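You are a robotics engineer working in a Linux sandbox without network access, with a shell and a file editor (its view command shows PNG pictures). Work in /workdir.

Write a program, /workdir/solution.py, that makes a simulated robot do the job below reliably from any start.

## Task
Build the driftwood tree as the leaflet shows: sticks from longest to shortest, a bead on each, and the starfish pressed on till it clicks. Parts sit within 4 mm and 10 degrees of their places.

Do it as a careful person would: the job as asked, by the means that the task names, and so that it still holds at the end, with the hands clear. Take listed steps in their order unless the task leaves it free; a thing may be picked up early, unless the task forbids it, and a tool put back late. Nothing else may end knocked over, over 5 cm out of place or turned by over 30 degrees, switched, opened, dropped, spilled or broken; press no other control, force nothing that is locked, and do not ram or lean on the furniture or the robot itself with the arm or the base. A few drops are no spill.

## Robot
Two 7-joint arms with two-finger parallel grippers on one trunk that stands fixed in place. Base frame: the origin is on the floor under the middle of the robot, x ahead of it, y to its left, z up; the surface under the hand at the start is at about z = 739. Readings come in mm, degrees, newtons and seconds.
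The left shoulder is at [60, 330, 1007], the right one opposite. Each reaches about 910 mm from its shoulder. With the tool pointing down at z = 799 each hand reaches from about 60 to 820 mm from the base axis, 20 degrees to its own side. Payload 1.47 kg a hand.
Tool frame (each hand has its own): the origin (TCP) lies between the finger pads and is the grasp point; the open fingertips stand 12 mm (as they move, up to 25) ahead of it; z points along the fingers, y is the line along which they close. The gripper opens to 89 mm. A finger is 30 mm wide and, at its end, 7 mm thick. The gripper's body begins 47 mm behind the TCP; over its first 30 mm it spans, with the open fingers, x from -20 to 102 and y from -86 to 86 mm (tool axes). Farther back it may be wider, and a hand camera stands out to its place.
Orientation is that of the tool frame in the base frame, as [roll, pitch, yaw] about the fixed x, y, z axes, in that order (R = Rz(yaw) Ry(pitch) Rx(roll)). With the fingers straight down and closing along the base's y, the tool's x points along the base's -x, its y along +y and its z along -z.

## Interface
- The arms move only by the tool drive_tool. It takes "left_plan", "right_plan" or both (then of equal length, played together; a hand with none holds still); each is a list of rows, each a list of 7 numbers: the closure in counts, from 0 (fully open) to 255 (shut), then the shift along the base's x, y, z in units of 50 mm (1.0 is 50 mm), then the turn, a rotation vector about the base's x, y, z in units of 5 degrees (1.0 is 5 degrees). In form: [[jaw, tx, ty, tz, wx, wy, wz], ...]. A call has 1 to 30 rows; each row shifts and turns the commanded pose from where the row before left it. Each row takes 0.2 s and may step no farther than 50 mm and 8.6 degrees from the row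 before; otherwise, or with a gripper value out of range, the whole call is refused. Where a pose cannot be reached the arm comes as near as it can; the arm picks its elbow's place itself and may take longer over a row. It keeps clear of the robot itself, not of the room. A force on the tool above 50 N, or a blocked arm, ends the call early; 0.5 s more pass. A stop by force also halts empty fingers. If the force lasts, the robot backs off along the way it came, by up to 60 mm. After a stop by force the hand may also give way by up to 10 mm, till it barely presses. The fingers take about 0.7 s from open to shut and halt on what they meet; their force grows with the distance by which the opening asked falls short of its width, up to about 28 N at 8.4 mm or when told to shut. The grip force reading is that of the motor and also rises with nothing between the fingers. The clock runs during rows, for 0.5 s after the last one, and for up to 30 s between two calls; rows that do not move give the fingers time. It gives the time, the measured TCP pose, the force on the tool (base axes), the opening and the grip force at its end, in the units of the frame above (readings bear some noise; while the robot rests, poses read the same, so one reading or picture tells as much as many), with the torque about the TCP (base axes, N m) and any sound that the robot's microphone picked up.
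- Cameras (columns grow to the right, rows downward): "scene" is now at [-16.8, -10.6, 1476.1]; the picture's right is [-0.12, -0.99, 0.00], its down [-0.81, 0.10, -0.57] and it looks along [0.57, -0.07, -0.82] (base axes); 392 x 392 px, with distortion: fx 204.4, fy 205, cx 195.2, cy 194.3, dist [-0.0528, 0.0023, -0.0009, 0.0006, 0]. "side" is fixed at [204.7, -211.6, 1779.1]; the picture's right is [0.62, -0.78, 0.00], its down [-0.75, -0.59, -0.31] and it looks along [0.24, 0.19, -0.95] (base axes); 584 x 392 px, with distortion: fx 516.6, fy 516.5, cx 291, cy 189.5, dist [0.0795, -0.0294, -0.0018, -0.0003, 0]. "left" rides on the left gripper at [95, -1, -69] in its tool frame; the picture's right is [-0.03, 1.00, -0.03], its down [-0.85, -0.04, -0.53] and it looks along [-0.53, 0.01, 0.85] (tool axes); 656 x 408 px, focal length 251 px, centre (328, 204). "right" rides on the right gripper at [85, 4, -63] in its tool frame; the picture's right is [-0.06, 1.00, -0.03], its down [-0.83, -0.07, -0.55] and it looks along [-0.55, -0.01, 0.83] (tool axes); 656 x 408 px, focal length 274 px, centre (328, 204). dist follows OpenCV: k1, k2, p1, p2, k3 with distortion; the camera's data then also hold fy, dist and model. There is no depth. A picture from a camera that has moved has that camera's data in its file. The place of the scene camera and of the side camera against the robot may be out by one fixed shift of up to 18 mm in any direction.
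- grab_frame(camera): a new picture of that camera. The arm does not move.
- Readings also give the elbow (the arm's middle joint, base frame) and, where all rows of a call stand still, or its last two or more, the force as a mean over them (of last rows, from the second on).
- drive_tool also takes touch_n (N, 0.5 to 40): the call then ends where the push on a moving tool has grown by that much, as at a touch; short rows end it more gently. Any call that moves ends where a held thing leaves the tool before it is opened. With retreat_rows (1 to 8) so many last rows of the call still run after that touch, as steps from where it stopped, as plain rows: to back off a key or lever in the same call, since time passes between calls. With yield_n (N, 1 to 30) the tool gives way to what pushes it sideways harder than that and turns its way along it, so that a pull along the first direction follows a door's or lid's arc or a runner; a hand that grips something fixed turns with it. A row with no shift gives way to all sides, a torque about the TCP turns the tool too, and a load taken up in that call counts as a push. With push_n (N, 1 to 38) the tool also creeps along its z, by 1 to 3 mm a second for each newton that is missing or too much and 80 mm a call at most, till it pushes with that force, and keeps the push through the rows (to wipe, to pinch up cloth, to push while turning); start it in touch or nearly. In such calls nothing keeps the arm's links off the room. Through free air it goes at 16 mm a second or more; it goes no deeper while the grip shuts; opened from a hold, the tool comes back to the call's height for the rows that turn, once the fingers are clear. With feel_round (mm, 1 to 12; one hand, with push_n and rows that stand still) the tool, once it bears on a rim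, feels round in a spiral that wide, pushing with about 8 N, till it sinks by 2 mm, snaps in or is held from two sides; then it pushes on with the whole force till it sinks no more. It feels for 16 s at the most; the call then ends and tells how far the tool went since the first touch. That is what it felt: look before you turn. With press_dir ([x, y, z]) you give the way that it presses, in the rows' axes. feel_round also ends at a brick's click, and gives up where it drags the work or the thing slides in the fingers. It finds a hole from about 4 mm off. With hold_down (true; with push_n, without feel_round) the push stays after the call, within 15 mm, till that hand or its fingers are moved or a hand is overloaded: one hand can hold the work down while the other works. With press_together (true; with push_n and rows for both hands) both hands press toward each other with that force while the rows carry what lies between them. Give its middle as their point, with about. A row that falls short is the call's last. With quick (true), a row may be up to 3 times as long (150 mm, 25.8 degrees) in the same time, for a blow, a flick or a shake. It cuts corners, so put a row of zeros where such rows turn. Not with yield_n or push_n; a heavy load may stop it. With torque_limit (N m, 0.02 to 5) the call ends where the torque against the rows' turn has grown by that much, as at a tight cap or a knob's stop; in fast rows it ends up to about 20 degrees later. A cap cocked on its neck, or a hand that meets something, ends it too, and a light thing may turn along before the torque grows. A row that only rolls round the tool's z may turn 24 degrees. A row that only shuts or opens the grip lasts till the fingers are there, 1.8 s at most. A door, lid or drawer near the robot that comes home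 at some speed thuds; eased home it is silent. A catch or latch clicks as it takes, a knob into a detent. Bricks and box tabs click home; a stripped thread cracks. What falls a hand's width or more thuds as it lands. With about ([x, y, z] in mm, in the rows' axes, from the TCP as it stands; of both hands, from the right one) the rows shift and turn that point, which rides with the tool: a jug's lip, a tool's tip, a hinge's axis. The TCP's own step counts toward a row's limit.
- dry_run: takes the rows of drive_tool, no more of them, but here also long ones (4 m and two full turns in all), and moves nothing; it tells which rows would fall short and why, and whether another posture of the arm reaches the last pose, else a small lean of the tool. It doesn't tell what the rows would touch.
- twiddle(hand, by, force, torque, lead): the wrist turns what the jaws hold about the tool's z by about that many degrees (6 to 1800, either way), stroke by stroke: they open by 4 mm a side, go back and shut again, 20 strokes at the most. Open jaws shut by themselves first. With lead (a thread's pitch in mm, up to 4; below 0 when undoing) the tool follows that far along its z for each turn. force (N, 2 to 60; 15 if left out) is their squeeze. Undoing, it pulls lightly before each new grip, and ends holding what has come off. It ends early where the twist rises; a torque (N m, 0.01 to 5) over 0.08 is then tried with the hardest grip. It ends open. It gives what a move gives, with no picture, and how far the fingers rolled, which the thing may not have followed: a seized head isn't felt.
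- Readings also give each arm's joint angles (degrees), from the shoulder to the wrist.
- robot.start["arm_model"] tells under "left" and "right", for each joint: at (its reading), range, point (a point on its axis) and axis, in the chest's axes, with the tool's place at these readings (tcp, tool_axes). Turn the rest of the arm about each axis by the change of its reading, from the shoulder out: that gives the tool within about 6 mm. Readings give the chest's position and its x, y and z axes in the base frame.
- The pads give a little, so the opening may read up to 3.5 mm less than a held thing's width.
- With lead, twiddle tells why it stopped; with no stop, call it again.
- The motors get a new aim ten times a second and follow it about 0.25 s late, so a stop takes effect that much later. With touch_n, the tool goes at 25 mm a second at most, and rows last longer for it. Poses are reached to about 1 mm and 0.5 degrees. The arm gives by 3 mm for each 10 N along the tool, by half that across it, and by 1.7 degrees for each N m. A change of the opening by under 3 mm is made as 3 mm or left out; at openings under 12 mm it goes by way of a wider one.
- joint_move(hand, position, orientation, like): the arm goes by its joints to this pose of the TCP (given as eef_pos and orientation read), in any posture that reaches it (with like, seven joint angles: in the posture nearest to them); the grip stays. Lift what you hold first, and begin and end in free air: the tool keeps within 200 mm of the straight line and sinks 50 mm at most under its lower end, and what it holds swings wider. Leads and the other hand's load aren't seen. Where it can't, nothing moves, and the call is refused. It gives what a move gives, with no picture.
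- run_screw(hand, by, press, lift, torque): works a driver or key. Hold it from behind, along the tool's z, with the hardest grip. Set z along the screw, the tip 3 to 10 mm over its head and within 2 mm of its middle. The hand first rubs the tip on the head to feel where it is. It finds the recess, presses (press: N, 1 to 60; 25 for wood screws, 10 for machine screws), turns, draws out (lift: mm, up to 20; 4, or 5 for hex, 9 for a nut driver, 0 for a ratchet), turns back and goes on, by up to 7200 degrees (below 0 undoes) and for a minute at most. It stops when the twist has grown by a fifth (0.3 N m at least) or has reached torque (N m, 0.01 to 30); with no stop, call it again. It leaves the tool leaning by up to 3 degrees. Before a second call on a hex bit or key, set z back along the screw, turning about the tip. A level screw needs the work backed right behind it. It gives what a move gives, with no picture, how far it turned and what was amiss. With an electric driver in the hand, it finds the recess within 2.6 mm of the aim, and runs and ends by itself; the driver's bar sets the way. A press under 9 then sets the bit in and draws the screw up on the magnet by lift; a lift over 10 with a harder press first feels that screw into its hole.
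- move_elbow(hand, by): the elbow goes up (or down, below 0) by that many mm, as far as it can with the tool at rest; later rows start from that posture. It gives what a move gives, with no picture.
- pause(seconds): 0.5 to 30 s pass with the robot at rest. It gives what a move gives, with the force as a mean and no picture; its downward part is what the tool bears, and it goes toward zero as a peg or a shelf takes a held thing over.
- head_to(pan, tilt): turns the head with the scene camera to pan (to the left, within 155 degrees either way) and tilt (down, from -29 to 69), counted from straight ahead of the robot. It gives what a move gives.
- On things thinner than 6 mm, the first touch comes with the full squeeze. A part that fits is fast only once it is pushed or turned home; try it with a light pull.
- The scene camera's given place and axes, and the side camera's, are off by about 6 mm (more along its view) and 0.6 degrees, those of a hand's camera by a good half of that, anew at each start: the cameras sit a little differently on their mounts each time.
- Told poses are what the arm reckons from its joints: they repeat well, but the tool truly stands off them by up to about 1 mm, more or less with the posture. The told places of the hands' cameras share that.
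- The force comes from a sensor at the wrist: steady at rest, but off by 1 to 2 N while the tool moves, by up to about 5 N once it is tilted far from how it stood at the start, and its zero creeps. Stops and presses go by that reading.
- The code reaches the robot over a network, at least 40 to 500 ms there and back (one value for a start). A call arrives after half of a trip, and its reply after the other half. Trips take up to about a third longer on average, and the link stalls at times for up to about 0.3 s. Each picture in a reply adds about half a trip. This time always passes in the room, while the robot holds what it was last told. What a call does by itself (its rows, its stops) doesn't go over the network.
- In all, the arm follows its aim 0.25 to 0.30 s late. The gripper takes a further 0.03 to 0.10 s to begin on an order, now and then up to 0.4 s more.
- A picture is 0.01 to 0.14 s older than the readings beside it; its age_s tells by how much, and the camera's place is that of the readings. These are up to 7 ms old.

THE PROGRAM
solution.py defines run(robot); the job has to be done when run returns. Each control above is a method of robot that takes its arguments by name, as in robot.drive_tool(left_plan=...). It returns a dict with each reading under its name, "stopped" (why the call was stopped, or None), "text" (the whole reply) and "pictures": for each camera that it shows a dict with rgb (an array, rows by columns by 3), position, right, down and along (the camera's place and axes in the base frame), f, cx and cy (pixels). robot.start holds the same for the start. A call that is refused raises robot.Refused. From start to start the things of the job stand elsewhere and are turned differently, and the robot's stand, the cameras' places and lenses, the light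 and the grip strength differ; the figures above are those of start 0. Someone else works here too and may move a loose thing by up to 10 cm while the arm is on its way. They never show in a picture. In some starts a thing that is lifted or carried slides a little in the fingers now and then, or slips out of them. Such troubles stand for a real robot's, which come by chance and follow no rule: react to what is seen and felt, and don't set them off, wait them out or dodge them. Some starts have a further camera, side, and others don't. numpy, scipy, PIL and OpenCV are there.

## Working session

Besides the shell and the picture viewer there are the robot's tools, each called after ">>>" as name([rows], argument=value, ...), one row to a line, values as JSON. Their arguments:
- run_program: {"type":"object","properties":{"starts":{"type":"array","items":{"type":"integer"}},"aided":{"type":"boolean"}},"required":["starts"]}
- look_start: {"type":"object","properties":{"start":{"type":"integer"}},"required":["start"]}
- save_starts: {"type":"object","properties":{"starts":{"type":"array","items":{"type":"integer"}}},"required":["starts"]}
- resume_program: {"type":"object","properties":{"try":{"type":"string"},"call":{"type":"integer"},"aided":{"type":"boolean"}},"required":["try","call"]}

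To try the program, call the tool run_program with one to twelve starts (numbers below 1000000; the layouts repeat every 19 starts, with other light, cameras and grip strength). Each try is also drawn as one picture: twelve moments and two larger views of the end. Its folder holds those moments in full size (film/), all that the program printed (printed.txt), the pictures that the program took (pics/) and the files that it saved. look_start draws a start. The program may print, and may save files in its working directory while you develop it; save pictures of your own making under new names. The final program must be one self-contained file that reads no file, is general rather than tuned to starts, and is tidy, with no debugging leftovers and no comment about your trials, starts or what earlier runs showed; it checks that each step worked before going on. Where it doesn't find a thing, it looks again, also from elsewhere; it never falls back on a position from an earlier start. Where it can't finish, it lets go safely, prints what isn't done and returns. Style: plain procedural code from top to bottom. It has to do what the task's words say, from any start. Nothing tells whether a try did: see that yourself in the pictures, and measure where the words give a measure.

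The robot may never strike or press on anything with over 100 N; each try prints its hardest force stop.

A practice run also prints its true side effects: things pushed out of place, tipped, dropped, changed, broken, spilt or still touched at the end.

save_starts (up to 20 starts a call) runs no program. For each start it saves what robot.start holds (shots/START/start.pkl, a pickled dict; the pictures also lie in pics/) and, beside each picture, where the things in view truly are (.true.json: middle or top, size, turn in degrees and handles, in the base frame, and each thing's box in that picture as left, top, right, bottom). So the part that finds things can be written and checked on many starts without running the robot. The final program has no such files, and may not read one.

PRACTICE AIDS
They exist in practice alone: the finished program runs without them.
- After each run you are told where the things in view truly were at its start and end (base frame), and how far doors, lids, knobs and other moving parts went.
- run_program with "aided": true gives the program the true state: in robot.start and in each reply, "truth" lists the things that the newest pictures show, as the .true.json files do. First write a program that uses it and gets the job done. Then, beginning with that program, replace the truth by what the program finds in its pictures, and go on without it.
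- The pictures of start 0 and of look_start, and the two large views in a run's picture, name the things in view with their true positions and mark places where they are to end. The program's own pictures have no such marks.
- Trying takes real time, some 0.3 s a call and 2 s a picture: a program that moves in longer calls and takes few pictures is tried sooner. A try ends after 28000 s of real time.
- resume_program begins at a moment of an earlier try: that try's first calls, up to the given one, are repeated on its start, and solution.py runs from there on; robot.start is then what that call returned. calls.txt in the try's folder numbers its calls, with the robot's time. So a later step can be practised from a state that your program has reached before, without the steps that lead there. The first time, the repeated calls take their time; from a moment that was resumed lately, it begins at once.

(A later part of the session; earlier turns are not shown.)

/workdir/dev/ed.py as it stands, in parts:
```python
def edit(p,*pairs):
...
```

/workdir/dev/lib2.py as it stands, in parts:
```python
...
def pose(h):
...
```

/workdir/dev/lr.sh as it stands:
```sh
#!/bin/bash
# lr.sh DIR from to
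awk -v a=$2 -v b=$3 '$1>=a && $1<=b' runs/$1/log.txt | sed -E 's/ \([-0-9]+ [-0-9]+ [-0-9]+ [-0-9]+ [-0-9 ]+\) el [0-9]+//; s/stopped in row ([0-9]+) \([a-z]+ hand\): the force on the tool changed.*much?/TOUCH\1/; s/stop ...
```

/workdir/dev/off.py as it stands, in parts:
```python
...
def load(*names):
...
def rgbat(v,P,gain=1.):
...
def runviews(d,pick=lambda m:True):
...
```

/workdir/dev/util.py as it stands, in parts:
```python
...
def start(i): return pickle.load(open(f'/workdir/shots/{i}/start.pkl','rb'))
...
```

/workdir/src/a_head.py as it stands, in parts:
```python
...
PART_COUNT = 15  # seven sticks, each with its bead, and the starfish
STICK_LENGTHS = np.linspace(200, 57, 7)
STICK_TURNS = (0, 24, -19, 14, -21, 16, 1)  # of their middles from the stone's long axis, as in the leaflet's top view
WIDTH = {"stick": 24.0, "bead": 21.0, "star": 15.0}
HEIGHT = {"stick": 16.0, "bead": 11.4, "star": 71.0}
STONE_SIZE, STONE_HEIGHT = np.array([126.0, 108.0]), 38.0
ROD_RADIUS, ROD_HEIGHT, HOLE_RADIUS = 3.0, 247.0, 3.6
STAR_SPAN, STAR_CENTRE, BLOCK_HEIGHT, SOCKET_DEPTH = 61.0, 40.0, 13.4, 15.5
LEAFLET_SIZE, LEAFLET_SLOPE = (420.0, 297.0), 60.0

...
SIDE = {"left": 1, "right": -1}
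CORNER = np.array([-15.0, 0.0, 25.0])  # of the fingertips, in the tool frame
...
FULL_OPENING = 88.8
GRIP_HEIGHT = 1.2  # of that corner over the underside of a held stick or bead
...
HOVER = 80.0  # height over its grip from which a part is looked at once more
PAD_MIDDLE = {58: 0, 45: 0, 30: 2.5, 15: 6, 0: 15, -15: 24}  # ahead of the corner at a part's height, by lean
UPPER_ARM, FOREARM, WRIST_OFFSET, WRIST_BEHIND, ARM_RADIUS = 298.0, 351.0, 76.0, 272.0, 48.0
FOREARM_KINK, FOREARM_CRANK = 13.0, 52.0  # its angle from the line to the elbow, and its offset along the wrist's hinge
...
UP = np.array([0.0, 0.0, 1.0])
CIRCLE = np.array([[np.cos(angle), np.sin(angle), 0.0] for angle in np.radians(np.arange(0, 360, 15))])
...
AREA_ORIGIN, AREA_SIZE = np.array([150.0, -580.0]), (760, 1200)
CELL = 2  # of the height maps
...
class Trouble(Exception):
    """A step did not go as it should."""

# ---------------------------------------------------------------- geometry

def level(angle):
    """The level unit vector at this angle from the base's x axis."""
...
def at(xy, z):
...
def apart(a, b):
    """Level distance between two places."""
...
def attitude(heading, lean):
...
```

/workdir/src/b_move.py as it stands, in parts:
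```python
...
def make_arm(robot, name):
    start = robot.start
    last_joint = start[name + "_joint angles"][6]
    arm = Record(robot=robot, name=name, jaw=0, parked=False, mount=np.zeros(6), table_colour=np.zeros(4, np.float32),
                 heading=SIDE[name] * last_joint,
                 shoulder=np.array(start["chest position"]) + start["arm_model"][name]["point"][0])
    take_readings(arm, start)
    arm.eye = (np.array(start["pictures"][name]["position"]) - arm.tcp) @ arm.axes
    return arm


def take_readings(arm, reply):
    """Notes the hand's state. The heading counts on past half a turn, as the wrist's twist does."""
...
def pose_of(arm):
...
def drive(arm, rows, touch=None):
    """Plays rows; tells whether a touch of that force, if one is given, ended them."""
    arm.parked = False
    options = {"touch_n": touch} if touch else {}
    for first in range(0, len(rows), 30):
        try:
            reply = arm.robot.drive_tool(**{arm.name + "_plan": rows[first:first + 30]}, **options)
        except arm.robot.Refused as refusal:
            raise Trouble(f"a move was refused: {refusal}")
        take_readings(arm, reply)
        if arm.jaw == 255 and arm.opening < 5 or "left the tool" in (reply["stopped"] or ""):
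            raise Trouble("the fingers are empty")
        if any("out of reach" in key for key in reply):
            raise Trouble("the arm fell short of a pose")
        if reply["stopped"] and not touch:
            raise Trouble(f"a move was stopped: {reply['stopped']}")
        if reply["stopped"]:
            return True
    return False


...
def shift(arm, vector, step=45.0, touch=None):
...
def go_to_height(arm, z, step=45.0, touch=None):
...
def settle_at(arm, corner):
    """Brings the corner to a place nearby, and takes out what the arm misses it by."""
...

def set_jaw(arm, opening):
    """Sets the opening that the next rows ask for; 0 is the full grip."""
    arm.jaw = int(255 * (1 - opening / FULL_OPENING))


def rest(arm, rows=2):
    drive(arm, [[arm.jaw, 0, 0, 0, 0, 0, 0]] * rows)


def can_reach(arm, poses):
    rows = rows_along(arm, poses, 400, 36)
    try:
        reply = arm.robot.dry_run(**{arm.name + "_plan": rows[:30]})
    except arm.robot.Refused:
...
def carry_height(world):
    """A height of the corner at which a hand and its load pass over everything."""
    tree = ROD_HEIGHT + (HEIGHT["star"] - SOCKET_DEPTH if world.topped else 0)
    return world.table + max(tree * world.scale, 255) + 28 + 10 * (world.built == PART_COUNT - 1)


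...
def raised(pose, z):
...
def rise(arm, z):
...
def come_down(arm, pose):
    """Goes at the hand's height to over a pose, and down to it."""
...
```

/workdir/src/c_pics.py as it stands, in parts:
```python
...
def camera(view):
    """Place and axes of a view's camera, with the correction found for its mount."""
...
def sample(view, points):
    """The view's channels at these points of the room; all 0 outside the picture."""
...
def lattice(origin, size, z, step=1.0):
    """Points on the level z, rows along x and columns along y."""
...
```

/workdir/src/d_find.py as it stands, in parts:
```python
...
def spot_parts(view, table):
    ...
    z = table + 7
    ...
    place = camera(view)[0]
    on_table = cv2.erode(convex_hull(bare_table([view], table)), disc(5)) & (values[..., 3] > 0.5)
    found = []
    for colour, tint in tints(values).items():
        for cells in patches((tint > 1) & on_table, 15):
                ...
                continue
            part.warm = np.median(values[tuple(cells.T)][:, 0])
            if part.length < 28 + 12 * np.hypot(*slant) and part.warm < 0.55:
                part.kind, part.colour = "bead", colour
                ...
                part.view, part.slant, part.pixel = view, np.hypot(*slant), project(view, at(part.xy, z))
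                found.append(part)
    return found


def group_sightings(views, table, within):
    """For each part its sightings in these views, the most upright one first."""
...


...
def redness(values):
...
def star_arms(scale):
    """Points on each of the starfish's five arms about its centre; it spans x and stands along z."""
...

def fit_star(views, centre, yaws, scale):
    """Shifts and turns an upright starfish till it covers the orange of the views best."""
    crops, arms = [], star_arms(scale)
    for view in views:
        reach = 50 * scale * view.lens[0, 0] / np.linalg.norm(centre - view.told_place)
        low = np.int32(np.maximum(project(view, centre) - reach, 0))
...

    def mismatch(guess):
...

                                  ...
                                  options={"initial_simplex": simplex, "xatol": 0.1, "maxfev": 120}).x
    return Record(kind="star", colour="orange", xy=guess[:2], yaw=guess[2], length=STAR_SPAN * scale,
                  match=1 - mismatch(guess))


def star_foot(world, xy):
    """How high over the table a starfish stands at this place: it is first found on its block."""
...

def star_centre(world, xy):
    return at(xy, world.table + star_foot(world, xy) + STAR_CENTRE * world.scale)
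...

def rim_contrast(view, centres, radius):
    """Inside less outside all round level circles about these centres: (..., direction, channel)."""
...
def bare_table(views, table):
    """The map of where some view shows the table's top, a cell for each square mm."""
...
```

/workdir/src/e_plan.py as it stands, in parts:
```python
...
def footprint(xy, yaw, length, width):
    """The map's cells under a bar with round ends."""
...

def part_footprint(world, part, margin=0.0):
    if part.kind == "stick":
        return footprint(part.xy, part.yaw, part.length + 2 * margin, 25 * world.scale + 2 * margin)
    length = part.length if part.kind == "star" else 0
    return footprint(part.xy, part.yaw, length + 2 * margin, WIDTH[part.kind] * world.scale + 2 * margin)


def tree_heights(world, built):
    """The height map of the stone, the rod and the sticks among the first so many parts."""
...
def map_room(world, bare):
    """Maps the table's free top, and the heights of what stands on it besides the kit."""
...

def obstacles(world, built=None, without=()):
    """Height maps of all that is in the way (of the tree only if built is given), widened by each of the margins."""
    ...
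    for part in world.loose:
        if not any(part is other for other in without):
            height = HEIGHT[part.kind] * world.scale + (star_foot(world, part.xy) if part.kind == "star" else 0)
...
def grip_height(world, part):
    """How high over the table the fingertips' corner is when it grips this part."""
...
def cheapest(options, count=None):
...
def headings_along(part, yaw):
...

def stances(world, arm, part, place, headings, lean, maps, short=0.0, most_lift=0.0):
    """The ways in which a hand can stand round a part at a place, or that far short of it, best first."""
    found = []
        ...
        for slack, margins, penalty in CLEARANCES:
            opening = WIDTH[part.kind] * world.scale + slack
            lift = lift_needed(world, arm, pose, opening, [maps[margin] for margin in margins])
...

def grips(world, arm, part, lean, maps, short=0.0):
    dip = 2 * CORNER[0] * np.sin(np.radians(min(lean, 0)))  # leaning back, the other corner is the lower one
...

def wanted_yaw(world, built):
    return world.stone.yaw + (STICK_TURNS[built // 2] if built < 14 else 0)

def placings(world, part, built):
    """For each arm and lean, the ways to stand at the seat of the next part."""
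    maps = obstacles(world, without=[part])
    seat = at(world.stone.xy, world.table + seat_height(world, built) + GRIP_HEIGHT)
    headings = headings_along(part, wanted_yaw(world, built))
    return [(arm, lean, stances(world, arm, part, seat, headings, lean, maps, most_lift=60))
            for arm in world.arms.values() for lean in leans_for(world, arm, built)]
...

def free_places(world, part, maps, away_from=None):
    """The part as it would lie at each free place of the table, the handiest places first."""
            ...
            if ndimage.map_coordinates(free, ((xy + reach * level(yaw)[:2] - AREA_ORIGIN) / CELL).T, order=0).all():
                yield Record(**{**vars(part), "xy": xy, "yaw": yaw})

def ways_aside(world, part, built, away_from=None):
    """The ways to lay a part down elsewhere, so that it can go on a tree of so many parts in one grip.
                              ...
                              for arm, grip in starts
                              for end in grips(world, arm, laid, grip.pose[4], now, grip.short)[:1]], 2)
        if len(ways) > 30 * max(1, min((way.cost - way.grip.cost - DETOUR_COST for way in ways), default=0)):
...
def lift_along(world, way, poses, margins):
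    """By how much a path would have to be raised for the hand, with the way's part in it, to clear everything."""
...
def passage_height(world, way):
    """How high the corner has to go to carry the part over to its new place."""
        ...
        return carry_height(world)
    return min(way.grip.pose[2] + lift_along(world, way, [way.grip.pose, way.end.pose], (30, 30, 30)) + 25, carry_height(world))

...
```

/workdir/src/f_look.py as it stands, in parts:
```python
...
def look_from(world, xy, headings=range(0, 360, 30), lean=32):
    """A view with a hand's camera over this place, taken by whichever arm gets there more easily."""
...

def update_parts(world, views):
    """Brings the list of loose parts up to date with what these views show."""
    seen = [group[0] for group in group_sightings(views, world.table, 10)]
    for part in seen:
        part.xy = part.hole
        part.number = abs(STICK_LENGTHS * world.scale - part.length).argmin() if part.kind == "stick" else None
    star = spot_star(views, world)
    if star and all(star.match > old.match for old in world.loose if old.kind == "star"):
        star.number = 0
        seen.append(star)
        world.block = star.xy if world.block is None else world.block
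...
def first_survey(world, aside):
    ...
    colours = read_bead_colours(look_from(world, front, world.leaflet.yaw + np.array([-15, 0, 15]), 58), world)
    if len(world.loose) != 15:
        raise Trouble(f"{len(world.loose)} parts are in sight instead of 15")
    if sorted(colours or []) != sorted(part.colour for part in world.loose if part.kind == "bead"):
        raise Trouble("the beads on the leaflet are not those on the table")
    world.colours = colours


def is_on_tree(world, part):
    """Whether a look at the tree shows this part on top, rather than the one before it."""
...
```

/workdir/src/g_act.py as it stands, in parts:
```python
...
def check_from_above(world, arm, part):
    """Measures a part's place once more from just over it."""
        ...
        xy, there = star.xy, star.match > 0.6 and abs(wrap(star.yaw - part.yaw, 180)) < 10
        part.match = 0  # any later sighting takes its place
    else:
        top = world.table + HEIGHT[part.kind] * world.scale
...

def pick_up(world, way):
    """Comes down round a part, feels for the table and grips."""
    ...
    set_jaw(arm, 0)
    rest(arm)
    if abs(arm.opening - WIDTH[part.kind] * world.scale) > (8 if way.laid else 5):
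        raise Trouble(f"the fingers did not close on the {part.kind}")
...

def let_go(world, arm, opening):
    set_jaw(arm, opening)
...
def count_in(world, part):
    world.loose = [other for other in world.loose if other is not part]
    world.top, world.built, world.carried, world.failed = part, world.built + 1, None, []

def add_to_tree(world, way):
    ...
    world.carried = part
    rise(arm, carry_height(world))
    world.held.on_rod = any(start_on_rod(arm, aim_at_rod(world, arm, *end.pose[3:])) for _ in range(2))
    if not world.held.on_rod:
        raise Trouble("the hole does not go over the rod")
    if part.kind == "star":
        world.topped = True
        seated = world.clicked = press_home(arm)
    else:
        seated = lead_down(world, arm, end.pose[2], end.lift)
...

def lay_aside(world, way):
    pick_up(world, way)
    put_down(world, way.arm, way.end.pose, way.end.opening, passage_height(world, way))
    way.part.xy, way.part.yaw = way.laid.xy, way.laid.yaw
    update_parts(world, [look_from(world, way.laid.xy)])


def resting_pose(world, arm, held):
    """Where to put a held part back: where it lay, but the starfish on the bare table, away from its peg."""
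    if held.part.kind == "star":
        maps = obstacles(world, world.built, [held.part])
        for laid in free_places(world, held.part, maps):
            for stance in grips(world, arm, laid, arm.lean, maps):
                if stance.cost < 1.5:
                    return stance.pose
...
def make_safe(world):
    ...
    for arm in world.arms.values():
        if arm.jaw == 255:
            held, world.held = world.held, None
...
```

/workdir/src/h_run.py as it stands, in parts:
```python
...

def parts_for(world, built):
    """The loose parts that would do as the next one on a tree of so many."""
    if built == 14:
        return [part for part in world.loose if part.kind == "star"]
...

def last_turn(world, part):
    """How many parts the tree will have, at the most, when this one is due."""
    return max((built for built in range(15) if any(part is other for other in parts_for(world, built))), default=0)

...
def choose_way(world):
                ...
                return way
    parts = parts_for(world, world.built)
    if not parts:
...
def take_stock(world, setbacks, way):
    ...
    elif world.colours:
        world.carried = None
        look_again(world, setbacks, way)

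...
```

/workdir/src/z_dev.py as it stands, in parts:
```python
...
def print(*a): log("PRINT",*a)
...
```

```bash
cd /workdir && cp -r src src_bak4 && cat > /tmp/t.py <<'E'
import sys;sys.path.insert(0,'/workdir/dev')
from off import *
rows=[]
for d,c,lo in(('020_start15',(298,-351),413),('020_start8',(411,58),470)):
    V=[v for v in runviews(d,lambda m:m['n']>lo and m['n']<lo+75)]
    t=[]
    for v in V:
        P=lattice(np.array(c)-60,(120,120),v.m.table+8,.6)
        if sample(v,P)[...,3].mean()>.9:
            t.append(rgbat(v,P));print(d,v.m.n,v.m.hand,apart(camera(v)[0],c).round(),np.median(sample(v,at(c,v.m.table+12)+8*CIRCLE),0).round(2))
    t=(t+[t[0]*0]*6)[:6];rows.append(np.hstack(t))
cv2.imwrite('/tmp/a.png',np.vstack(rows))
E
python /tmp/t.py
```

```text
020_start15 419 left 341.0 [ 0.55  0.06 -0.03  1.  ]
020_start15 421 left 180.0 [ 0.56  0.05 -0.04  1.  ]
020_start15 425 left 474.0 [ 0.56  0.06 -0.12  1.  ]
020_start15 433 right 178.0 [ 0.5   0.02 -0.1   1.  ]
020_start15 447 right 73.0 [ 0.49  0.02 -0.06  1.  ]
020_start15 452 left 386.0 [ 0.56  0.05 -0.22  1.  ]
020_start15 460 left 430.0 [ 0.55  0.06 -0.16  1.  ]
020_start15 473 right 104.0 [ 0.51  0.02 -0.14  1.  ]
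020_start15 475 right 179.0 [0.49 0.01 0.03 1.  ]
020_start15 486 left 474.0 [ 0.54  0.06 -0.05  1.  ]
020_start8 476 right 116.0 [ 1.29 -0.01  0.49  1.  ]
020_start8 478 right 176.0 [ 1.3  -0.01  0.35  1.  ]
020_start8 484 left 175.0 [ 1.27 -0.08  0.5   1.  ]
020_start8 489 left 154.0 [ 1.27 -0.08  0.59  1.  ]
020_start8 491 left 71.0 [ 1.28 -0.08  0.46  1.  ]
020_start8 500 right 158.0 [ 1.31 -0.01  0.35  1.  ]
020_start8 508 right 178.0 [ 1.3  -0.01  0.5   1.  ]
020_start8 513 right 211.0 [ 1.3  -0.01  0.47  1.  ]
020_start8 515 right 74.0 [ 1.3  -0.01  0.45  1.  ]
020_start8 522 left 113.0 [ 1.29 -0.09  0.37  1.  ]
020_start8 524 left 37.0 [ 1.27 -0.08  0.55  1.  ]
020_start8 532 left 175.0 [ 1.27 -0.09  0.53  1.  ]
020_start8 537 left 125.0 [ 1.27 -0.09  0.49  1.  ]
020_start8 539 left 27.0 [ 1.29 -0.08  0.31  1.  ]
```

View /tmp/a.png

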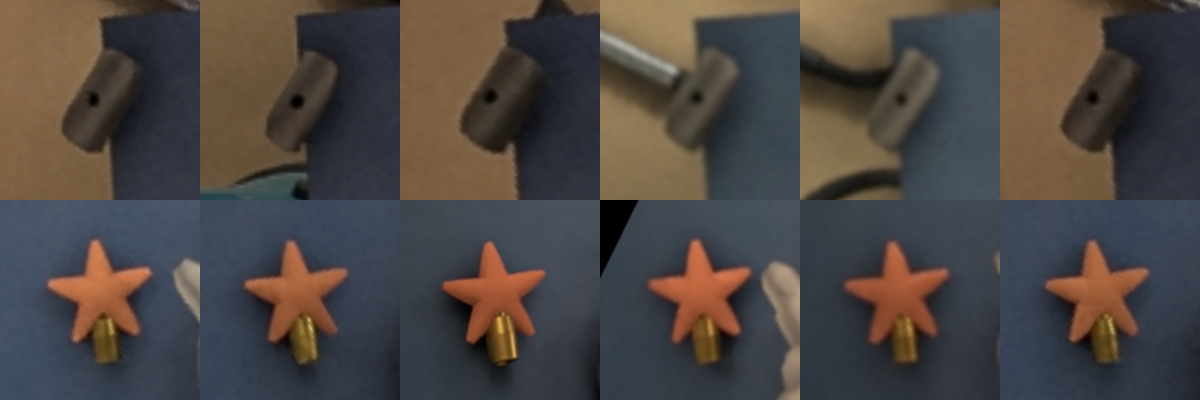

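```bash
cd /workdir && dev/lr.sh 020_start8 335 338 150; dev/lr.sh 020_start10 176 179 150; cat > solution.py <<'E'
import numpy as np
def run(robot):
    s=robot.start;h=min(('left','right'),key=lambda h:s[h+'_eef_pos'][2]);w=s[h+'_gripper_width']
    jaw=int(255*(1-(w-3)/88.8))
    def go(rows):
        r=robot.drive_tool(**{h+'_plan':rows});p=np.array(r[h+'_eef_pos'])
        print(r['time_s'],p[2],r[h+'_gripper_width'],r[h+'_grip_force'],(r['stopped'] or '')[:16],r.get('heard'))
    go([[jaw,0,0,25/3/50,0,0,0]]*3)
    go([[jaw,0,0,.8,0,0,0]]*6)
    r=robot.grab_frame(camera=h);p=np.array(r['pictures'][h]['position'])
    print([(t['name'],t['centre'],t['yaw'],t['tilt']) for t in r['truth'] if t['centre'][2]>900])
E
```

```text
335 600 mv r [465.4 13.9 730.4] 46 F (-0.5 1.6 1.4) w 40.7 TOUCH12 
336 601 mv r [465.2 13.8 731.4] 46 F (-0.6 1.5 1.3) w 40.7 
337 602 mv r [465.2 13.7 731.3] 46 F (-0.5 1.8 1.2) w 23.9 
338 603 mv r [465.2 13.2 756.7] 46 F (-0.5 1.8 0.9) w 0.0 stopped in row 3 (right hand): the held thing left the tool; the comma 
338 603 PRINT Setback: the fingers are empty.
338 603 >make_safe 
176 317 mv r [439.3 79.1 735.6] 16 F (0.1 1.9 -0.9) w 43.5 
177 318 mv r [439.3 79.0 735.6] 16 F (0.3 2.0 -0.9) w 26.1 
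178 319 mv r [438.8 78.9 761.2] 16 F (0.1 2.2 -1.2) w 26.1 
179 321 mv r [439.1 79.0 925.5] 16 F (0.0 2.0 -0.6) w 0.0 stopped in row 6 (right hand): the held thing left the tool; the comma 
179 321 PRINT Setback: the fingers are empty.
179 321 >make_safe 
```

>>> resume_program(try="020_start8", call=337, aided=true)

```text
start 8: the program ran to its end; ended at 595 s after 3 calls; force stops 0; side effects: tree stick6 is still touched; picture: runs/024_start8/film.png
truly, at the start (base frame, mm): stone tree base middle [462.0, 175.0, 858.0], turned -160.0 degrees; driftwood stick middle [326.0, 272.0, 739.0], turned -87.0 degrees; sea glass bead middle [364.0, 102.0, 737.0], turned -124.0 degrees; driftwood stick middle [267.0, 273.0, 739.0], turned 89.0 degrees; sea glass bead middle [734.0, -63.0, 737.0], turned -32.0 degrees; driftwood stick middle [570.0, -22.0, 739.0], turned -100.0 degrees; sea glass bead middle [346.0, -96.0, 737.0], turned -133.0 degrees; driftwood stick middle [550.0, 428.0, 739.0], turned -78.0 degrees; sea glass bead middle [610.0, 173.0, 737.0], turned 67.0 degrees; driftwood stick middle [393.0, 346.0, 739.0], turned -93.0 degrees; sea glass bead middle [395.0, 26.0, 737.0], turned -65.0 degrees; driftwood stick middle [465.0, 13.0, 739.0], turned -130.0 degrees; sea glass bead middle [389.0, -92.0, 737.0], turned 173.0 degrees; driftwood stick middle [587.0, 238.0, 739.0], turned -97.0 degrees; sea glass bead middle [323.0, -41.0, 737.0], turned -131.0 degrees; starfish topper middle [500.0, -91.0, 781.0], turned 31.0 degrees
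truly, at the end (base frame, mm): stone tree base middle [462.0, 175.0, 858.0], turned -160.0 degrees; driftwood stick middle [461.0, 176.0, 778.0], turned -159.0 degrees; sea glass bead middle [461.0, 175.0, 792.0], turned -140.0 degrees; driftwood stick middle [268.0, 273.0, 739.0], turned 88.0 degrees; sea glass bead middle [462.0, 175.0, 889.0], turned -6.0 degrees; driftwood stick middle [462.0, 175.0, 818.0], turned -179.0 degrees; sea glass bead middle [346.0, -96.0, 737.0], turned -133.0 degrees; driftwood stick middle [462.0, 175.0, 846.0], turned 34.0 degrees; sea glass bead middle [610.0, 173.0, 737.0], turned 67.0 degrees; driftwood stick middle [461.0, 175.0, 875.0], turned -1.0 degrees; sea glass bead middle [462.0, 175.0, 804.0], turned -93.0 degrees; driftwood stick middle [465.0, 13.0, 1005.0], turned -134.0 degrees; sea glass bead middle [461.0, 175.0, 832.0], turned -132.0 degrees; driftwood stick middle [587.0, 238.0, 739.0], turned -97.0 degrees; sea glass bead middle [462.0, 176.0, 861.0], turned -179.0 degrees; starfish topper middle [500.0, -91.0, 781.0], turned 31.0 degrees
592.2 785.1 23.9 17.4  None
594.3 1025.4 23.9 17.4  None
[('driftwood stick', [465.0, 13.0, 1005.0], -134.0, 0)]
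```

>>> resume_program(try="020_start10", call=177, aided=true)

```text
start 10: the program ran to its end; ended at 321 s after 3 calls; force stops 0; side effects: none; picture: runs/025_start10/film.png
truly, at the start (base frame, mm): stone tree base middle [517.0, -43.0, 873.0], turned -106.0 degrees; driftwood stick middle [339.0, 198.0, 745.0], turned -88.0 degrees; sea glass bead middle [455.0, -170.0, 742.0], turned -180.0 degrees; driftwood stick middle [622.0, -185.0, 745.0], turned -91.0 degrees; sea glass bead middle [394.0, -172.0, 742.0], turned -21.0 degrees; driftwood stick middle [477.0, 195.0, 745.0], turned 84.0 degrees; sea glass bead middle [355.0, -214.0, 742.0], turned -127.0 degrees; driftwood stick middle [583.0, 252.0, 745.0], turned 86.0 degrees; sea glass bead middle [465.0, -228.0, 742.0], turned -37.0 degrees; driftwood stick middle [308.0, -54.0, 745.0], turned 130.0 degrees; sea glass bead middle [611.0, 7.0, 742.0], turned 77.0 degrees; driftwood stick middle [411.0, -34.0, 745.0], turned -87.0 degrees; sea glass bead middle [333.0, -256.0, 742.0], turned 170.0 degrees; driftwood stick middle [391.0, 153.0, 745.0], turned 80.0 degrees; sea glass bead middle [424.0, -137.0, 742.0], turned 37.0 degrees; starfish topper middle [511.0, -245.0, 790.0], turned 171.0 degrees
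truly, at the end (base frame, mm): stone tree base middle [517.0, -43.0, 873.0], turned -106.0 degrees; driftwood stick middle [517.0, -44.0, 787.0], turned -107.0 degrees; sea glass bead middle [455.0, -170.0, 742.0], turned -180.0 degrees; driftwood stick middle [517.0, -43.0, 818.0], turned -83.0 degrees; sea glass bead middle [394.0, -172.0, 742.0], turned -21.0 degrees; driftwood stick middle [444.0, 73.0, 745.0], turned -158.0 degrees; sea glass bead middle [355.0, -214.0, 742.0], turned -127.0 degrees; driftwood stick middle [583.0, 252.0, 745.0], turned 86.0 degrees; sea glass bead middle [517.0, -43.0, 802.0], turned -48.0 degrees; driftwood stick middle [308.0, -54.0, 745.0], turned 130.0 degrees; sea glass bead middle [517.0, -43.0, 833.0], turned -161.0 degrees; driftwood stick middle [411.0, -34.0, 745.0], turned -87.0 degrees; sea glass bead middle [333.0, -256.0, 742.0], turned 170.0 degrees; driftwood stick middle [391.0, 153.0, 745.0], turned 80.0 degrees; sea glass bead middle [424.0, -137.0, 742.0], turned 37.0 degrees; starfish topper middle [511.0, -245.0, 790.0], turned 171.0 degrees
319.4 787.4 26.1 17.4  None
321.0 999.2 23.2 0.0 stopped in row 6 None
[]
```

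```bash
cd /workdir && cat > /tmp/e.py <<'E'
import sys;sys.path.insert(0,'/workdir/dev')
from ed import edit
edit('a_head.py',
'WIDTH = {"stick": 24.0, "bead": 21.0, "star": 15.0}\nHEIGHT = {"stick": 16.0, "bead": 11.4, "star": 71.0}\n',
'''WIDTH = {"stick": 24.0, "bead": 21.0, "star": 15.0, "fallen star": 36.0}  # where they are gripped
BREADTH = {"stick": 25.0, "bead": 21.0, "star": 15.0, "fallen star": 80.0}  # of what they cover of the table
HEIGHT = {"stick": 16.0, "bead": 11.4, "star": 71.0, "fallen star": 15.0}
''',
'LEAFLET_SIZE, LEAFLET_SLOPE','STAR_WAIST = 8.5  # the notches between its arms and legs lie this far below its centre\nLEAFLET_SIZE, LEAFLET_SLOPE',
'UPPER_ARM, FOREARM, W','''RIGHTINGS = ((-28, 22, 1), (58, -3, -1))  # lean, pads' middle, and which way a quarter turn stands a starfish up
UPPER_ARM, FOREARM, W''')
edit('b_move.py',
('    arm = Record(robot=robot','    take_readings(arm, start)'),
'''    arm = Record(robot=robot, name=name, jaw=0, empty_under=None, parked=False, heading=SIDE[name] * last_joint,
                 mount=np.zeros(6), table_colour=np.zeros(4, np.float32),
                 shoulder=np.array(start["chest position"]) + start["arm_model"][name]["point"][0])
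''',
'if arm.jaw == 255 and arm.opening < 5 or','if arm.empty_under and arm.opening < arm.empty_under or',
('def set_jaw','def rest'),'''def set_jaw(arm, opening):
    """Sets the opening that the next rows ask for."""
    arm.jaw, arm.empty_under = int(255 * (1 - min(opening / FULL_OPENING, 1))), None


def squeeze(arm, gently=False):
    """Has the next rows grip with the full force, or gently what the fingers have closed on."""
    opening = max(arm.opening - 3.5, 0) if gently else 0
    set_jaw(arm, opening)
    arm.empty_under = max(opening + 1, 5)


''')
edit('d_find.py',
'''            part.warm = np.median(values[tuple(cells.T)][:, 0])
''','''            part.warm, part.green = np.median(values[tuple(cells.T)][:, :2], 0)
''',
'''                found.append(part)
    return found
''','''                part.stray = False
                found.append(part)
    return found


def spot_stray(views, world, model, taken):
    """A stick or bead like the model, however it has come to lie: on its side, against other things or
    at the table's edge. The map taken marks where other things are known to be."""
    values = np.array([sample(view, lattice(AREA_ORIGIN, AREA_SIZE, world.table + 10, CELL)) for view in views])
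    alike = np.exp(-(((values[..., :2] - [model.warm, model.green]) / 0.22) ** 2).sum(-1))
    alike = (alike * values[..., 3]).sum(0) / (values[..., 3].sum(0) + 0.2) * np.where(taken, 0.3, 1)
    half = (model.length - 20) / 2 if model.kind == "stick" else 0
    offsets = CELL * (np.dstack(np.indices((141, 141))) - 70)
    scores = []
    for yaw in range(0, 180, 4):
        along, across = offsets @ level(yaw)[:2], offsets @ level(yaw + 90)[:2]
        away = np.hypot(np.maximum(abs(along) - half, 0), across) / world.scale
        core, rim = away < 7, (17 < away) & (away < 23)
        scores.append(cv2.filter2D(alike, -1, core / core.sum() - 0.7 * rim / rim.sum()))
    turn, *cell = np.unravel_index(np.argmax(scores), np.shape(scores))
    stray = Record(**{**vars(model), "xy": AREA_ORIGIN + CELL * np.array(cell), "yaw": 4 * turn, "stray": True})
    stray.match = np.max(scores)
    return stray if stray.match > 0.35 else None
''',
('def fit_star','    for view in views:\n        reach'),'''def fit_star(views, centre, yaws, scale, kind="star"):
    """Shifts and turns a starfish, upright or fallen, till it covers the orange of the views best."""
    crops, arms = [], star_arms(scale) if kind == "star" else star_arms(scale)[..., [2, 0, 1]]
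''',
('    return Record(kind="star"','def star_foot'),'''    return Record(kind=kind, colour="orange", number=0, xy=guess[:2], yaw=guess[2], length=STAR_SPAN * scale,
                  stray=kind != "star", match=1 - mismatch(guess))


''',
('def star_centre','def rim_contrast'),'''def star_centre(world, xy, kind="star"):
    height = star_foot(world, xy) + STAR_CENTRE * world.scale if kind == "star" else HEIGHT[kind] * world.scale / 2
    return at(xy, world.table + height)


def top_arm_direction(views, star, world):
    """Which way the arm of a fallen starfish points that lies opposite its brass socket."""
    def brass(yaw):
        socket = star_centre(world, star.xy, star.kind) - 0.8 * STAR_CENTRE * world.scale * level(yaw) + 4 * CIRCLE
        return np.mean([sample(view, socket)[:, :2] for view in views])

    return max(star.yaw + np.arange(0, 360, 72), key=brass)


def spot_star(views, world):
    """The starfish, standing or fallen: the most star-shaped of the orange things."""
    step, fits = 3, []
    for kind, height in (("star", BLOCK_HEIGHT + STAR_CENTRE), ("fallen star", HEIGHT["fallen star"] / 2)):
        points = lattice(AREA_ORIGIN, AREA_SIZE, world.table + height * world.scale, step)
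        values = np.array([sample(view, points) for view in views])
        votes = (np.clip((redness(values) - 0.4) / 0.2, 0, 1) * values[..., 3]).sum(0) / (values[..., 3].sum(0) + 1)
        votes = cv2.GaussianBlur(votes, (0, 0), 4 / step)
        for cell in np.argwhere((votes > 0.3) & (votes == ndimage.maximum_filter(votes, 60 // step))):
            point = star_centre(world, points[tuple(cell)], kind)
            clear = [view for view in views if sample(view, point + star_arms(1.4))[..., 3].min() > 0.5]
            clear = sorted(clear, key=lambda view: apart(view.told_place, point))[:3]
            if clear:
                fits.append(fit_star(clear, point, range(0, 180, 15), world.scale, kind))
                if kind != "star":
                    fits[-1].yaw = top_arm_direction(clear, fits[-1], world)
    return max((fit for fit in fits if fit.match > 0.6), key=lambda fit: fit.match, default=None)


''')
edit('e_plan.py',
('def part_footprint','def tree_heights'),'''def part_footprint(world, part, margin=0.0):
    length = 0 if part.kind == "bead" else part.length
    return footprint(part.xy, part.yaw, length + 2 * margin, BREADTH[part.kind] * world.scale + 2 * margin)


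''',
'''def stances(world, arm, part, place, headings, lean, maps, short=0.0, most_lift=0.0):
    """The ways in which a hand can stand round a part at a place, or that far short of it, best first."""''',
'''def stances(world, arm, width, place, headings, lean, maps, short=0.0, most_lift=0.0):
    """The ways in which a hand can stand round a part so wide at a place, or that far short of it, best first."""''',
'opening = WIDTH[part.kind] * world.scale + slack','opening = width * world.scale + slack',
('def grips(','def wanted_yaw'),'''def grips(world, arm, part, lean, maps, short=0.0, headings=None):
    dip = 2 * CORNER[0] * np.sin(np.radians(min(lean, 0)))  # leaning back, the other corner is the lower one
    place = at(part.xy, world.table + grip_height(world, part) + dip)
    return stances(world, arm, WIDTH[part.kind], place, headings or headings_along(part, part.yaw), lean, maps, short)


''',
'stances(world, arm, part, seat,','stances(world, arm, WIDTH[part.kind], seat,',
'''    found = []
    for lean, middle in PAD''','''    if part.kind == "fallen star":
        return cheapest(grip for lean, middle, way in RIGHTINGS for grip in
                        grips(world, arm, part, lean, maps, middle + way * STAR_WAIST * world.scale, [part.yaw + 90 - 90 * way]))
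    found = []
    for lean, middle in PAD''',
'def free_places','''def layings(world, arm, part, grip, laid, maps):
    """The ways to stand when a part that was taken with this grip is laid down; a fallen starfish is stood up."""
    if part.kind != "fallen star":
        return grips(world, arm, laid, grip.pose[4], maps, grip.short)
    lean = grip.pose[4] - 90 * np.sign(grip.pose[4])
    foot = star_centre(world, part.xy, part.kind) - STAR_CENTRE * world.scale * level(part.yaw)
    ahead, _, above = attitude(0, lean) @ attitude(*grip.pose[3:]).T @ (foot - grip.pose[:3])
    return stances(world, arm, STAR_SPAN + 4, at(laid.xy, world.table - above), (laid.yaw + 90, laid.yaw - 90), lean, maps, ahead)


def free_places''',
'''yield Record(**{**vars(part), "xy": xy, "yaw": yaw})''','''yield changed(part, xy=xy, yaw=yaw, kind=part.kind.replace("fallen ", ""), stray=False, match=0)''',
'for end in grips(world, arm, laid, grip.pose[4], now, grip.short)[:1]], 2)','for end in layings(world, arm, part, grip, laid, now)[:1]], 2)',
'''    return min(way.grip.pose[2] + lift_along(world, way, [way.grip.pose, way.end.pose], (30, 30, 30)) + 25, carry_height(world))''',
'''    poses = [way.grip.pose, way.end.pose]
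    return min(max(pose[2] for pose in poses) + lift_along(world, way, poses, (30, 30, 30)) + 25, carry_height(world))''')
edit('a_head.py','# ---------------------------------------------------------------- geometry\n','''def changed(record, **changes):
    return Record(**{**vars(record), **changes})


# ---------------------------------------------------------------- geometry
''')
edit('d_find.py',('    stray = Record(**','def group_s'),'''    stray = changed(model, xy=AREA_ORIGIN + CELL * np.array(cell), yaw=4 * turn, stray=True, match=np.max(scores))
    return stray if stray.match > 0.35 else None


''')
edit('f_look.py',
'''if old.kind == "star"):
        star.number = 0
''','''if old.colour == "orange"):
''',
'''    if len(world.loose) != 15:
        raise Trouble(f"{len(world.loose)} parts are in sight instead of 15")''','''    if len(world.loose) != PART_COUNT:
        raise Trouble(f"{len(world.loose)} parts are in sight instead of {PART_COUNT}")''',
'''    world.colours = colours
''','''    world.colours, world.kit, world.clutter = colours, list(world.loose), world.room > 0
''',
'''    update_parts(world, views)
    map_room(world, bare_table(views, world.table))
''','''    update_parts(world, views)
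    if world.built < STAR_TURN and not parts_for(world, world.built, world.loose):
        taken = world.clutter | (tree_heights(world, world.built) > 0)
        for part in world.loose:
            taken |= part_footprint(world, part, 2)
        stray = spot_stray(views, world, parts_for(world, world.built, world.kit)[0], taken)
        world.loose += [stray] if stray else []
    map_room(world, bare_table(views, world.table))
''',
'def is_on_tree','''def parts_for(world, built, among):
    """Those among some parts that would do as the next one on a tree of so many."""
    if built == STAR_TURN:
        return [part for part in among if part.colour == "orange"]
    if built % 2:
        return [part for part in among if part.colour == world.colours[built // 2]]
    return [part for part in among if part.kind == "stick" and part.number == built // 2]


def is_on_tree''')
edit('a_head.py','STICK_LENGTHS = np','STAR_TURN = PART_COUNT - 1\nSTICK_LENGTHS = np')
edit('b_move.py','world.built == PART_COUNT - 1','world.built == STAR_TURN')
edit('e_plan.py','    if built == 14:','    if built == STAR_TURN:','if built < 14 else','if built < STAR_TURN else','world.built == PART_COUNT - 1','world.built == STAR_TURN')
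edit('g_act.py',
'''        part.match = 0  # any later sighting takes its place
''','',
('def pick_up','def let_go'),'''def feel_down(arm, part, z, leeway):
    """Lowers the open fingers round a part to their height for the grip; beside one that lies, they feel for the table."""
    if part.stray:
        if go_to_height(arm, z + 25, touch=5):
            raise Trouble(f"something is in the way to the {part.kind}")
        go_to_height(arm, z - 5, 1.5, touch=3)
    elif go_to_height(arm, z + (0 if part.kind == "star" else 10), touch=5):
        raise Trouble(f"something is in the way to the {part.kind}")
    elif part.kind == "star":
        return
    elif not go_to_height(arm, z - 12, 1.5, touch=3) or arm.corner[2] > z + leeway:
        raise Trouble("the table is not felt where it was seen")
    if part.stray or arm.corner[2] < z + 2:
        shift(arm, UP * (GRIP_HEIGHT + 0.3))


def pick_up(world, way):
    """Comes down round a part, grips it and lifts it off the table."""
    arm, part, grip = way.arm, way.part, way.grip
    set_jaw(arm, WIDTH[part.kind] * world.scale + 20)
    come_down(arm, raised(grip.pose, grip.pose[2] + HOVER))
    if not part.stray:
        check_from_above(world, arm, part)
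    corner = at(part.xy, grip.pose[2]) - grip.short * level(grip.pose[3])
    set_jaw(arm, grip.opening)
    settle_at(arm, at(corner, arm.corner[2] - 15))
    feel_down(arm, part, corner[2], 6 if way.laid else 3)
    squeeze(arm)
    rest(arm)
    if abs(arm.opening - WIDTH[part.kind] * world.scale) > (14 if part.stray else 8 if way.laid else 5):
        raise Trouble(f"the fingers did not close on the {part.kind}")
    world.held = Record(part=part, home=pose_of(arm), opening=grip.opening, on_rod=False)
    squeeze(arm, gently=True)
    shift(arm, 25 * UP, 10)


def put_down(arm, pose, via):
    """Carries the held part at the height via to a pose on the table, and lowers it till it bears."""
    rise(arm, via)
    come_down(arm, raised(pose, min(pose[2] + 40, via)))
    if not go_to_height(arm, pose[2] + 9, touch=5):
        go_to_height(arm, pose[2] - 9, 1.5, touch=3)


def tip_over(world, arm, opening):
    """Lets go of a part that stands on its side and strokes it over with a fingertip, away from the tree."""
    set_jaw(arm, opening)
    rest(arm)
    shift(arm, 15 * world.scale * UP)
    away = min(level(arm.heading + 90), level(arm.heading - 90), key=lambda side: -apart(arm.corner + side, world.stone.xy))
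    shift(arm, away * (opening / 2 + 10) + 6 * UP, 4, touch=5)


''',
'''    rest(arm)
    unloaded, place''','''    rest(arm)
    unloaded, place''',
'''        world.topped = True
''','''        world.topped = True
        squeeze(arm)
''',
('def lay_aside','def resting_pose'),'''def lay_aside(world, way):
    """Moves a part to a better place on the table, the right way up, and looks how it lies there."""
    arm, part = way.arm, way.part
    pick_up(world, way)
    on_side = part.stray and arm.opening < (WIDTH[part.kind] + HEIGHT[part.kind]) / 2 * world.scale
    put_down(arm, way.end.pose, passage_height(world, way))
    if on_side and part.colour != "orange":
        tip_over(world, arm, way.end.opening)
    let_go(world, arm, way.end.opening)
    world.loose = without(world.loose, part) + [way.laid]
    update_parts(world, [look_from(world, way.laid.xy)])


''',
'''    world.loose = [other for other in world.loose if other is not part]
''','''    world.loose = without(world.loose, part)
''',
('        if arm.jaw == 255:','        rise(arm, carry_height(world))\n\n'),'''        if arm.empty_under:
            held, world.held = world.held, None
            if held and arm.opening > arm.empty_under and not held.on_rod and arm.corner[2] > held.home[2] + 5:
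                put_down(arm, resting_pose(world, arm, held), carry_height(world))
            let_go(world, arm, max(arm.opening, 20) + 8)
''')
edit('a_head.py','def changed(','''def without(records, record):
    return [other for other in records if other is not record]


def changed(''')
edit('e_plan.py','def obstacles(world, built=None, without=()):','def obstacles(world, built=None, ignored=()):','for other in without)','for other in ignored)','without=[part]','ignored=[part]')
edit('h_run.py',('def parts_for','def last_turn'),'',
'''range(15) if any(part is other for other in parts_for(world, built))), default=0)''','''range(PART_COUNT) if parts_for(world, built, [part])), default=0)''',
'parts = parts_for(world, world.built)','parts = parts_for(world, world.built, world.loose)',
'''        world.carried = None
        look_again''','''        world.carried, world.loose = None, without(world.loose, way and way.part)
        look_again''')
E
python /tmp/e.py && cat > dev/wraps.py <<'E'
_POST='check_from_above is_on_tree spot_rod_tip spot_hole_in_hand aim_at_rod press_home start_on_rod spot_stray spot_star'.split()
_PRE='add_to_tree lay_aside make_safe lead_down press_from_above tip_over'.split()
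E
dev/build.sh && cat > /tmp/t.py <<'E'
import sys;sys.path.insert(0,'/workdir/dev')
from off import *
import time
for d,lo,hi,built in(('020_start15',422,450,12),('020_start8',479,505,14)):
    w=pickle.load(open(f'runs/{d}/world.pkl','rb'))
    V=runviews(d,lambda m:lo<m['n']<hi and m['by']=='look_wide');print(len(V))
    V0=runviews(d,lambda m:m['n']<30)
    for v in V0: v.arm.mount=w.arms[v.arm.name].mount;v.arm.table_colour=w.arms[v.arm.name].table_colour
    w.loose=[];t=time.time();update_parts(w,V0);w.kit=w.loose;print(len(w.kit),time.time()-t,w.kit[-1])
    w.loose=[];w.built=built;w.failed=[];update_parts(w,V)
    print([(p.kind,p.xy.round(),round(p.yaw),getattr(p,'match',0)) for p in w.loose])
    taken=(w.room>0)|(tree_heights(w,built)>0)
    for p in w.loose:taken|=part_footprint(w,p,2)
    for b in (0,1,3,5,6,10,12):
        t=time.time();s=spot_stray(V,w,parts_for(w,b,w.kit)[0],taken);print(b,s and (s.xy,s.yaw,s.match),round(time.time()-t,1))
    if built==12:w.loose.append(s)
    map_room(w,bare_table(V,w.table))
    t=time.time();W=cheapest(ways_aside(w,parts_for(w,built,w.loose)[0],built),3)
    for a in W:print(a.arm.name,a.cost,a.grip,a.end,a.laid.xy,time.time()-t)
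E
python /tmp/t.py; python -c "
import pickle;d=pickle.load(open('/workdir/shots/0/start.pkl','rb'));print(d['arm_model']['left']['range'])"; grep -o "JUDGE.*" runs/020_start8/log.txt;grep starfish runs/020_start8/log.txt | tail -1
```

```text
1543 solution.py
12
15 2.5478079319000244 namespace(kind='star', colour='orange', number=0, xy=array([ 642.85287077, -280.87473748]), yaw=np.float64(82.17492888566973), length=np.float64(64.904), stray=False, match=np.float64(0.77995780430376))
[('bead', array([337., -99.]), -36, 0), ('star', array([ 643., -282.]), 82, np.float64(0.7788230955132821))]
0 (array([ 184., -300.]), np.int64(92), np.float64(0.49569234789758265)) 0.6
1 None 0.5
3 (array([ 166., -432.]), np.int64(0), np.float64(0.4946781105981397)) 0.6
5 None 0.5
6 (array([ 186., -328.]), np.int64(92), np.float64(0.4880683439806124)) 0.5
10 (array([ 306., -350.]), np.int64(164), np.float64(0.5918479894994939)) 0.5
12 (array([ 298., -348.]), np.int64(156), np.float64(0.7584496139204454)) 0.6
right 9.87326031306539 namespace(cost=np.float64(1.4771793257517), pose=array([ 276.07490902, -338.23832057,  757.044905  ,  -24.        ,
        -15.        ]), short=np.float64(24.0), opening=np.float64(41.536), lift=0.0) namespace(cost=np.float64(1.0988633313981095), pose=array([ 413.78834292, -116.81778017,  757.044905  ,  -75.        ,
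        -15.        ]), short=np.float64(24.0), opening=np.float64(41.536), lift=0.0) [ 420. -140.] 1.371293544769287
right 9.873757831001633 namespace(cost=np.float64(1.4771793257517), pose=array([ 276.07490902, -338.23832057,  757.044905  ,  -24.        ,
        -15.        ]), short=np.float64(24.0), opening=np.float64(41.536), lift=0.0) namespace(cost=np.float64(1.1304027904753096), pose=array([ 393.78834292, -116.81778017,  757.044905  ,  -75.        ,
        -15.        ]), short=np.float64(24.0), opening=np.float64(41.536), lift=0.0) [ 400. -140.] 1.3715951442718506
right 9.884881806421404 namespace(cost=np.float64(1.4771793257517), pose=array([ 276.07490902, -338.23832057,  757.044905  ,  -24.        ,
        -15.        ]), short=np.float64(24.0), opening=np.float64(41.536), lift=0.0) namespace(cost=np.float64(0.7997432264860383), pose=array([ 388.        , -119.21539031,  757.044905  ,  -60.        ,
        -15.        ]), short=np.float64(24.0), opening=np.float64(41.536), lift=0.0) [ 400. -140.] 1.371717929840088
8
15 2.5883982181549072 namespace(kind='star', colour='orange', number=0, xy=array([498.51462052, -90.74597679]), yaw=np.float64(29.930108582945007), length=np.float64(62.952), stray=False, match=np.float64(0.759863247156046))
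[('fallen star', array([408.,  57.]), 187, np.float64(0.8655904246064794))]
0 (array([202., 396.]), np.int64(96), np.float64(0.5207410596796047)) 0.5
1 None 0.5
3 None 0.5
5 (array([150.,  26.]), np.int64(0), np.float64(0.6341380550481732)) 0.5
6 (array([206., 362.]), np.int64(96), np.float64(0.5375889907450501)) 0.4
10 (array([208., 338.]), np.int64(96), np.float64(0.5530975042416808)) 0.5
12 (array([208., 336.]), np.int64(92), np.float64(0.5644611118238217)) 0.5
[[-175.0, 175.0], [-116.0, 118.0], [-175.0, 175.0], [-3.0, 181.0], [-175.0, 175.0], [-95.0, 178.0], [-175.0, 175.0]]
JUDGE 0:+1/z+0 1:+0/z-1 2:+1/z+0 3:+0/z+0 4:+0/z-1 5:+0/z-1 6:+0/z+0 loose ((starf (411.0 58.0 738.0)))
632 1077 PRINT Not done: 0 sticks, 0 beads and the starfish are not on the tree.
```

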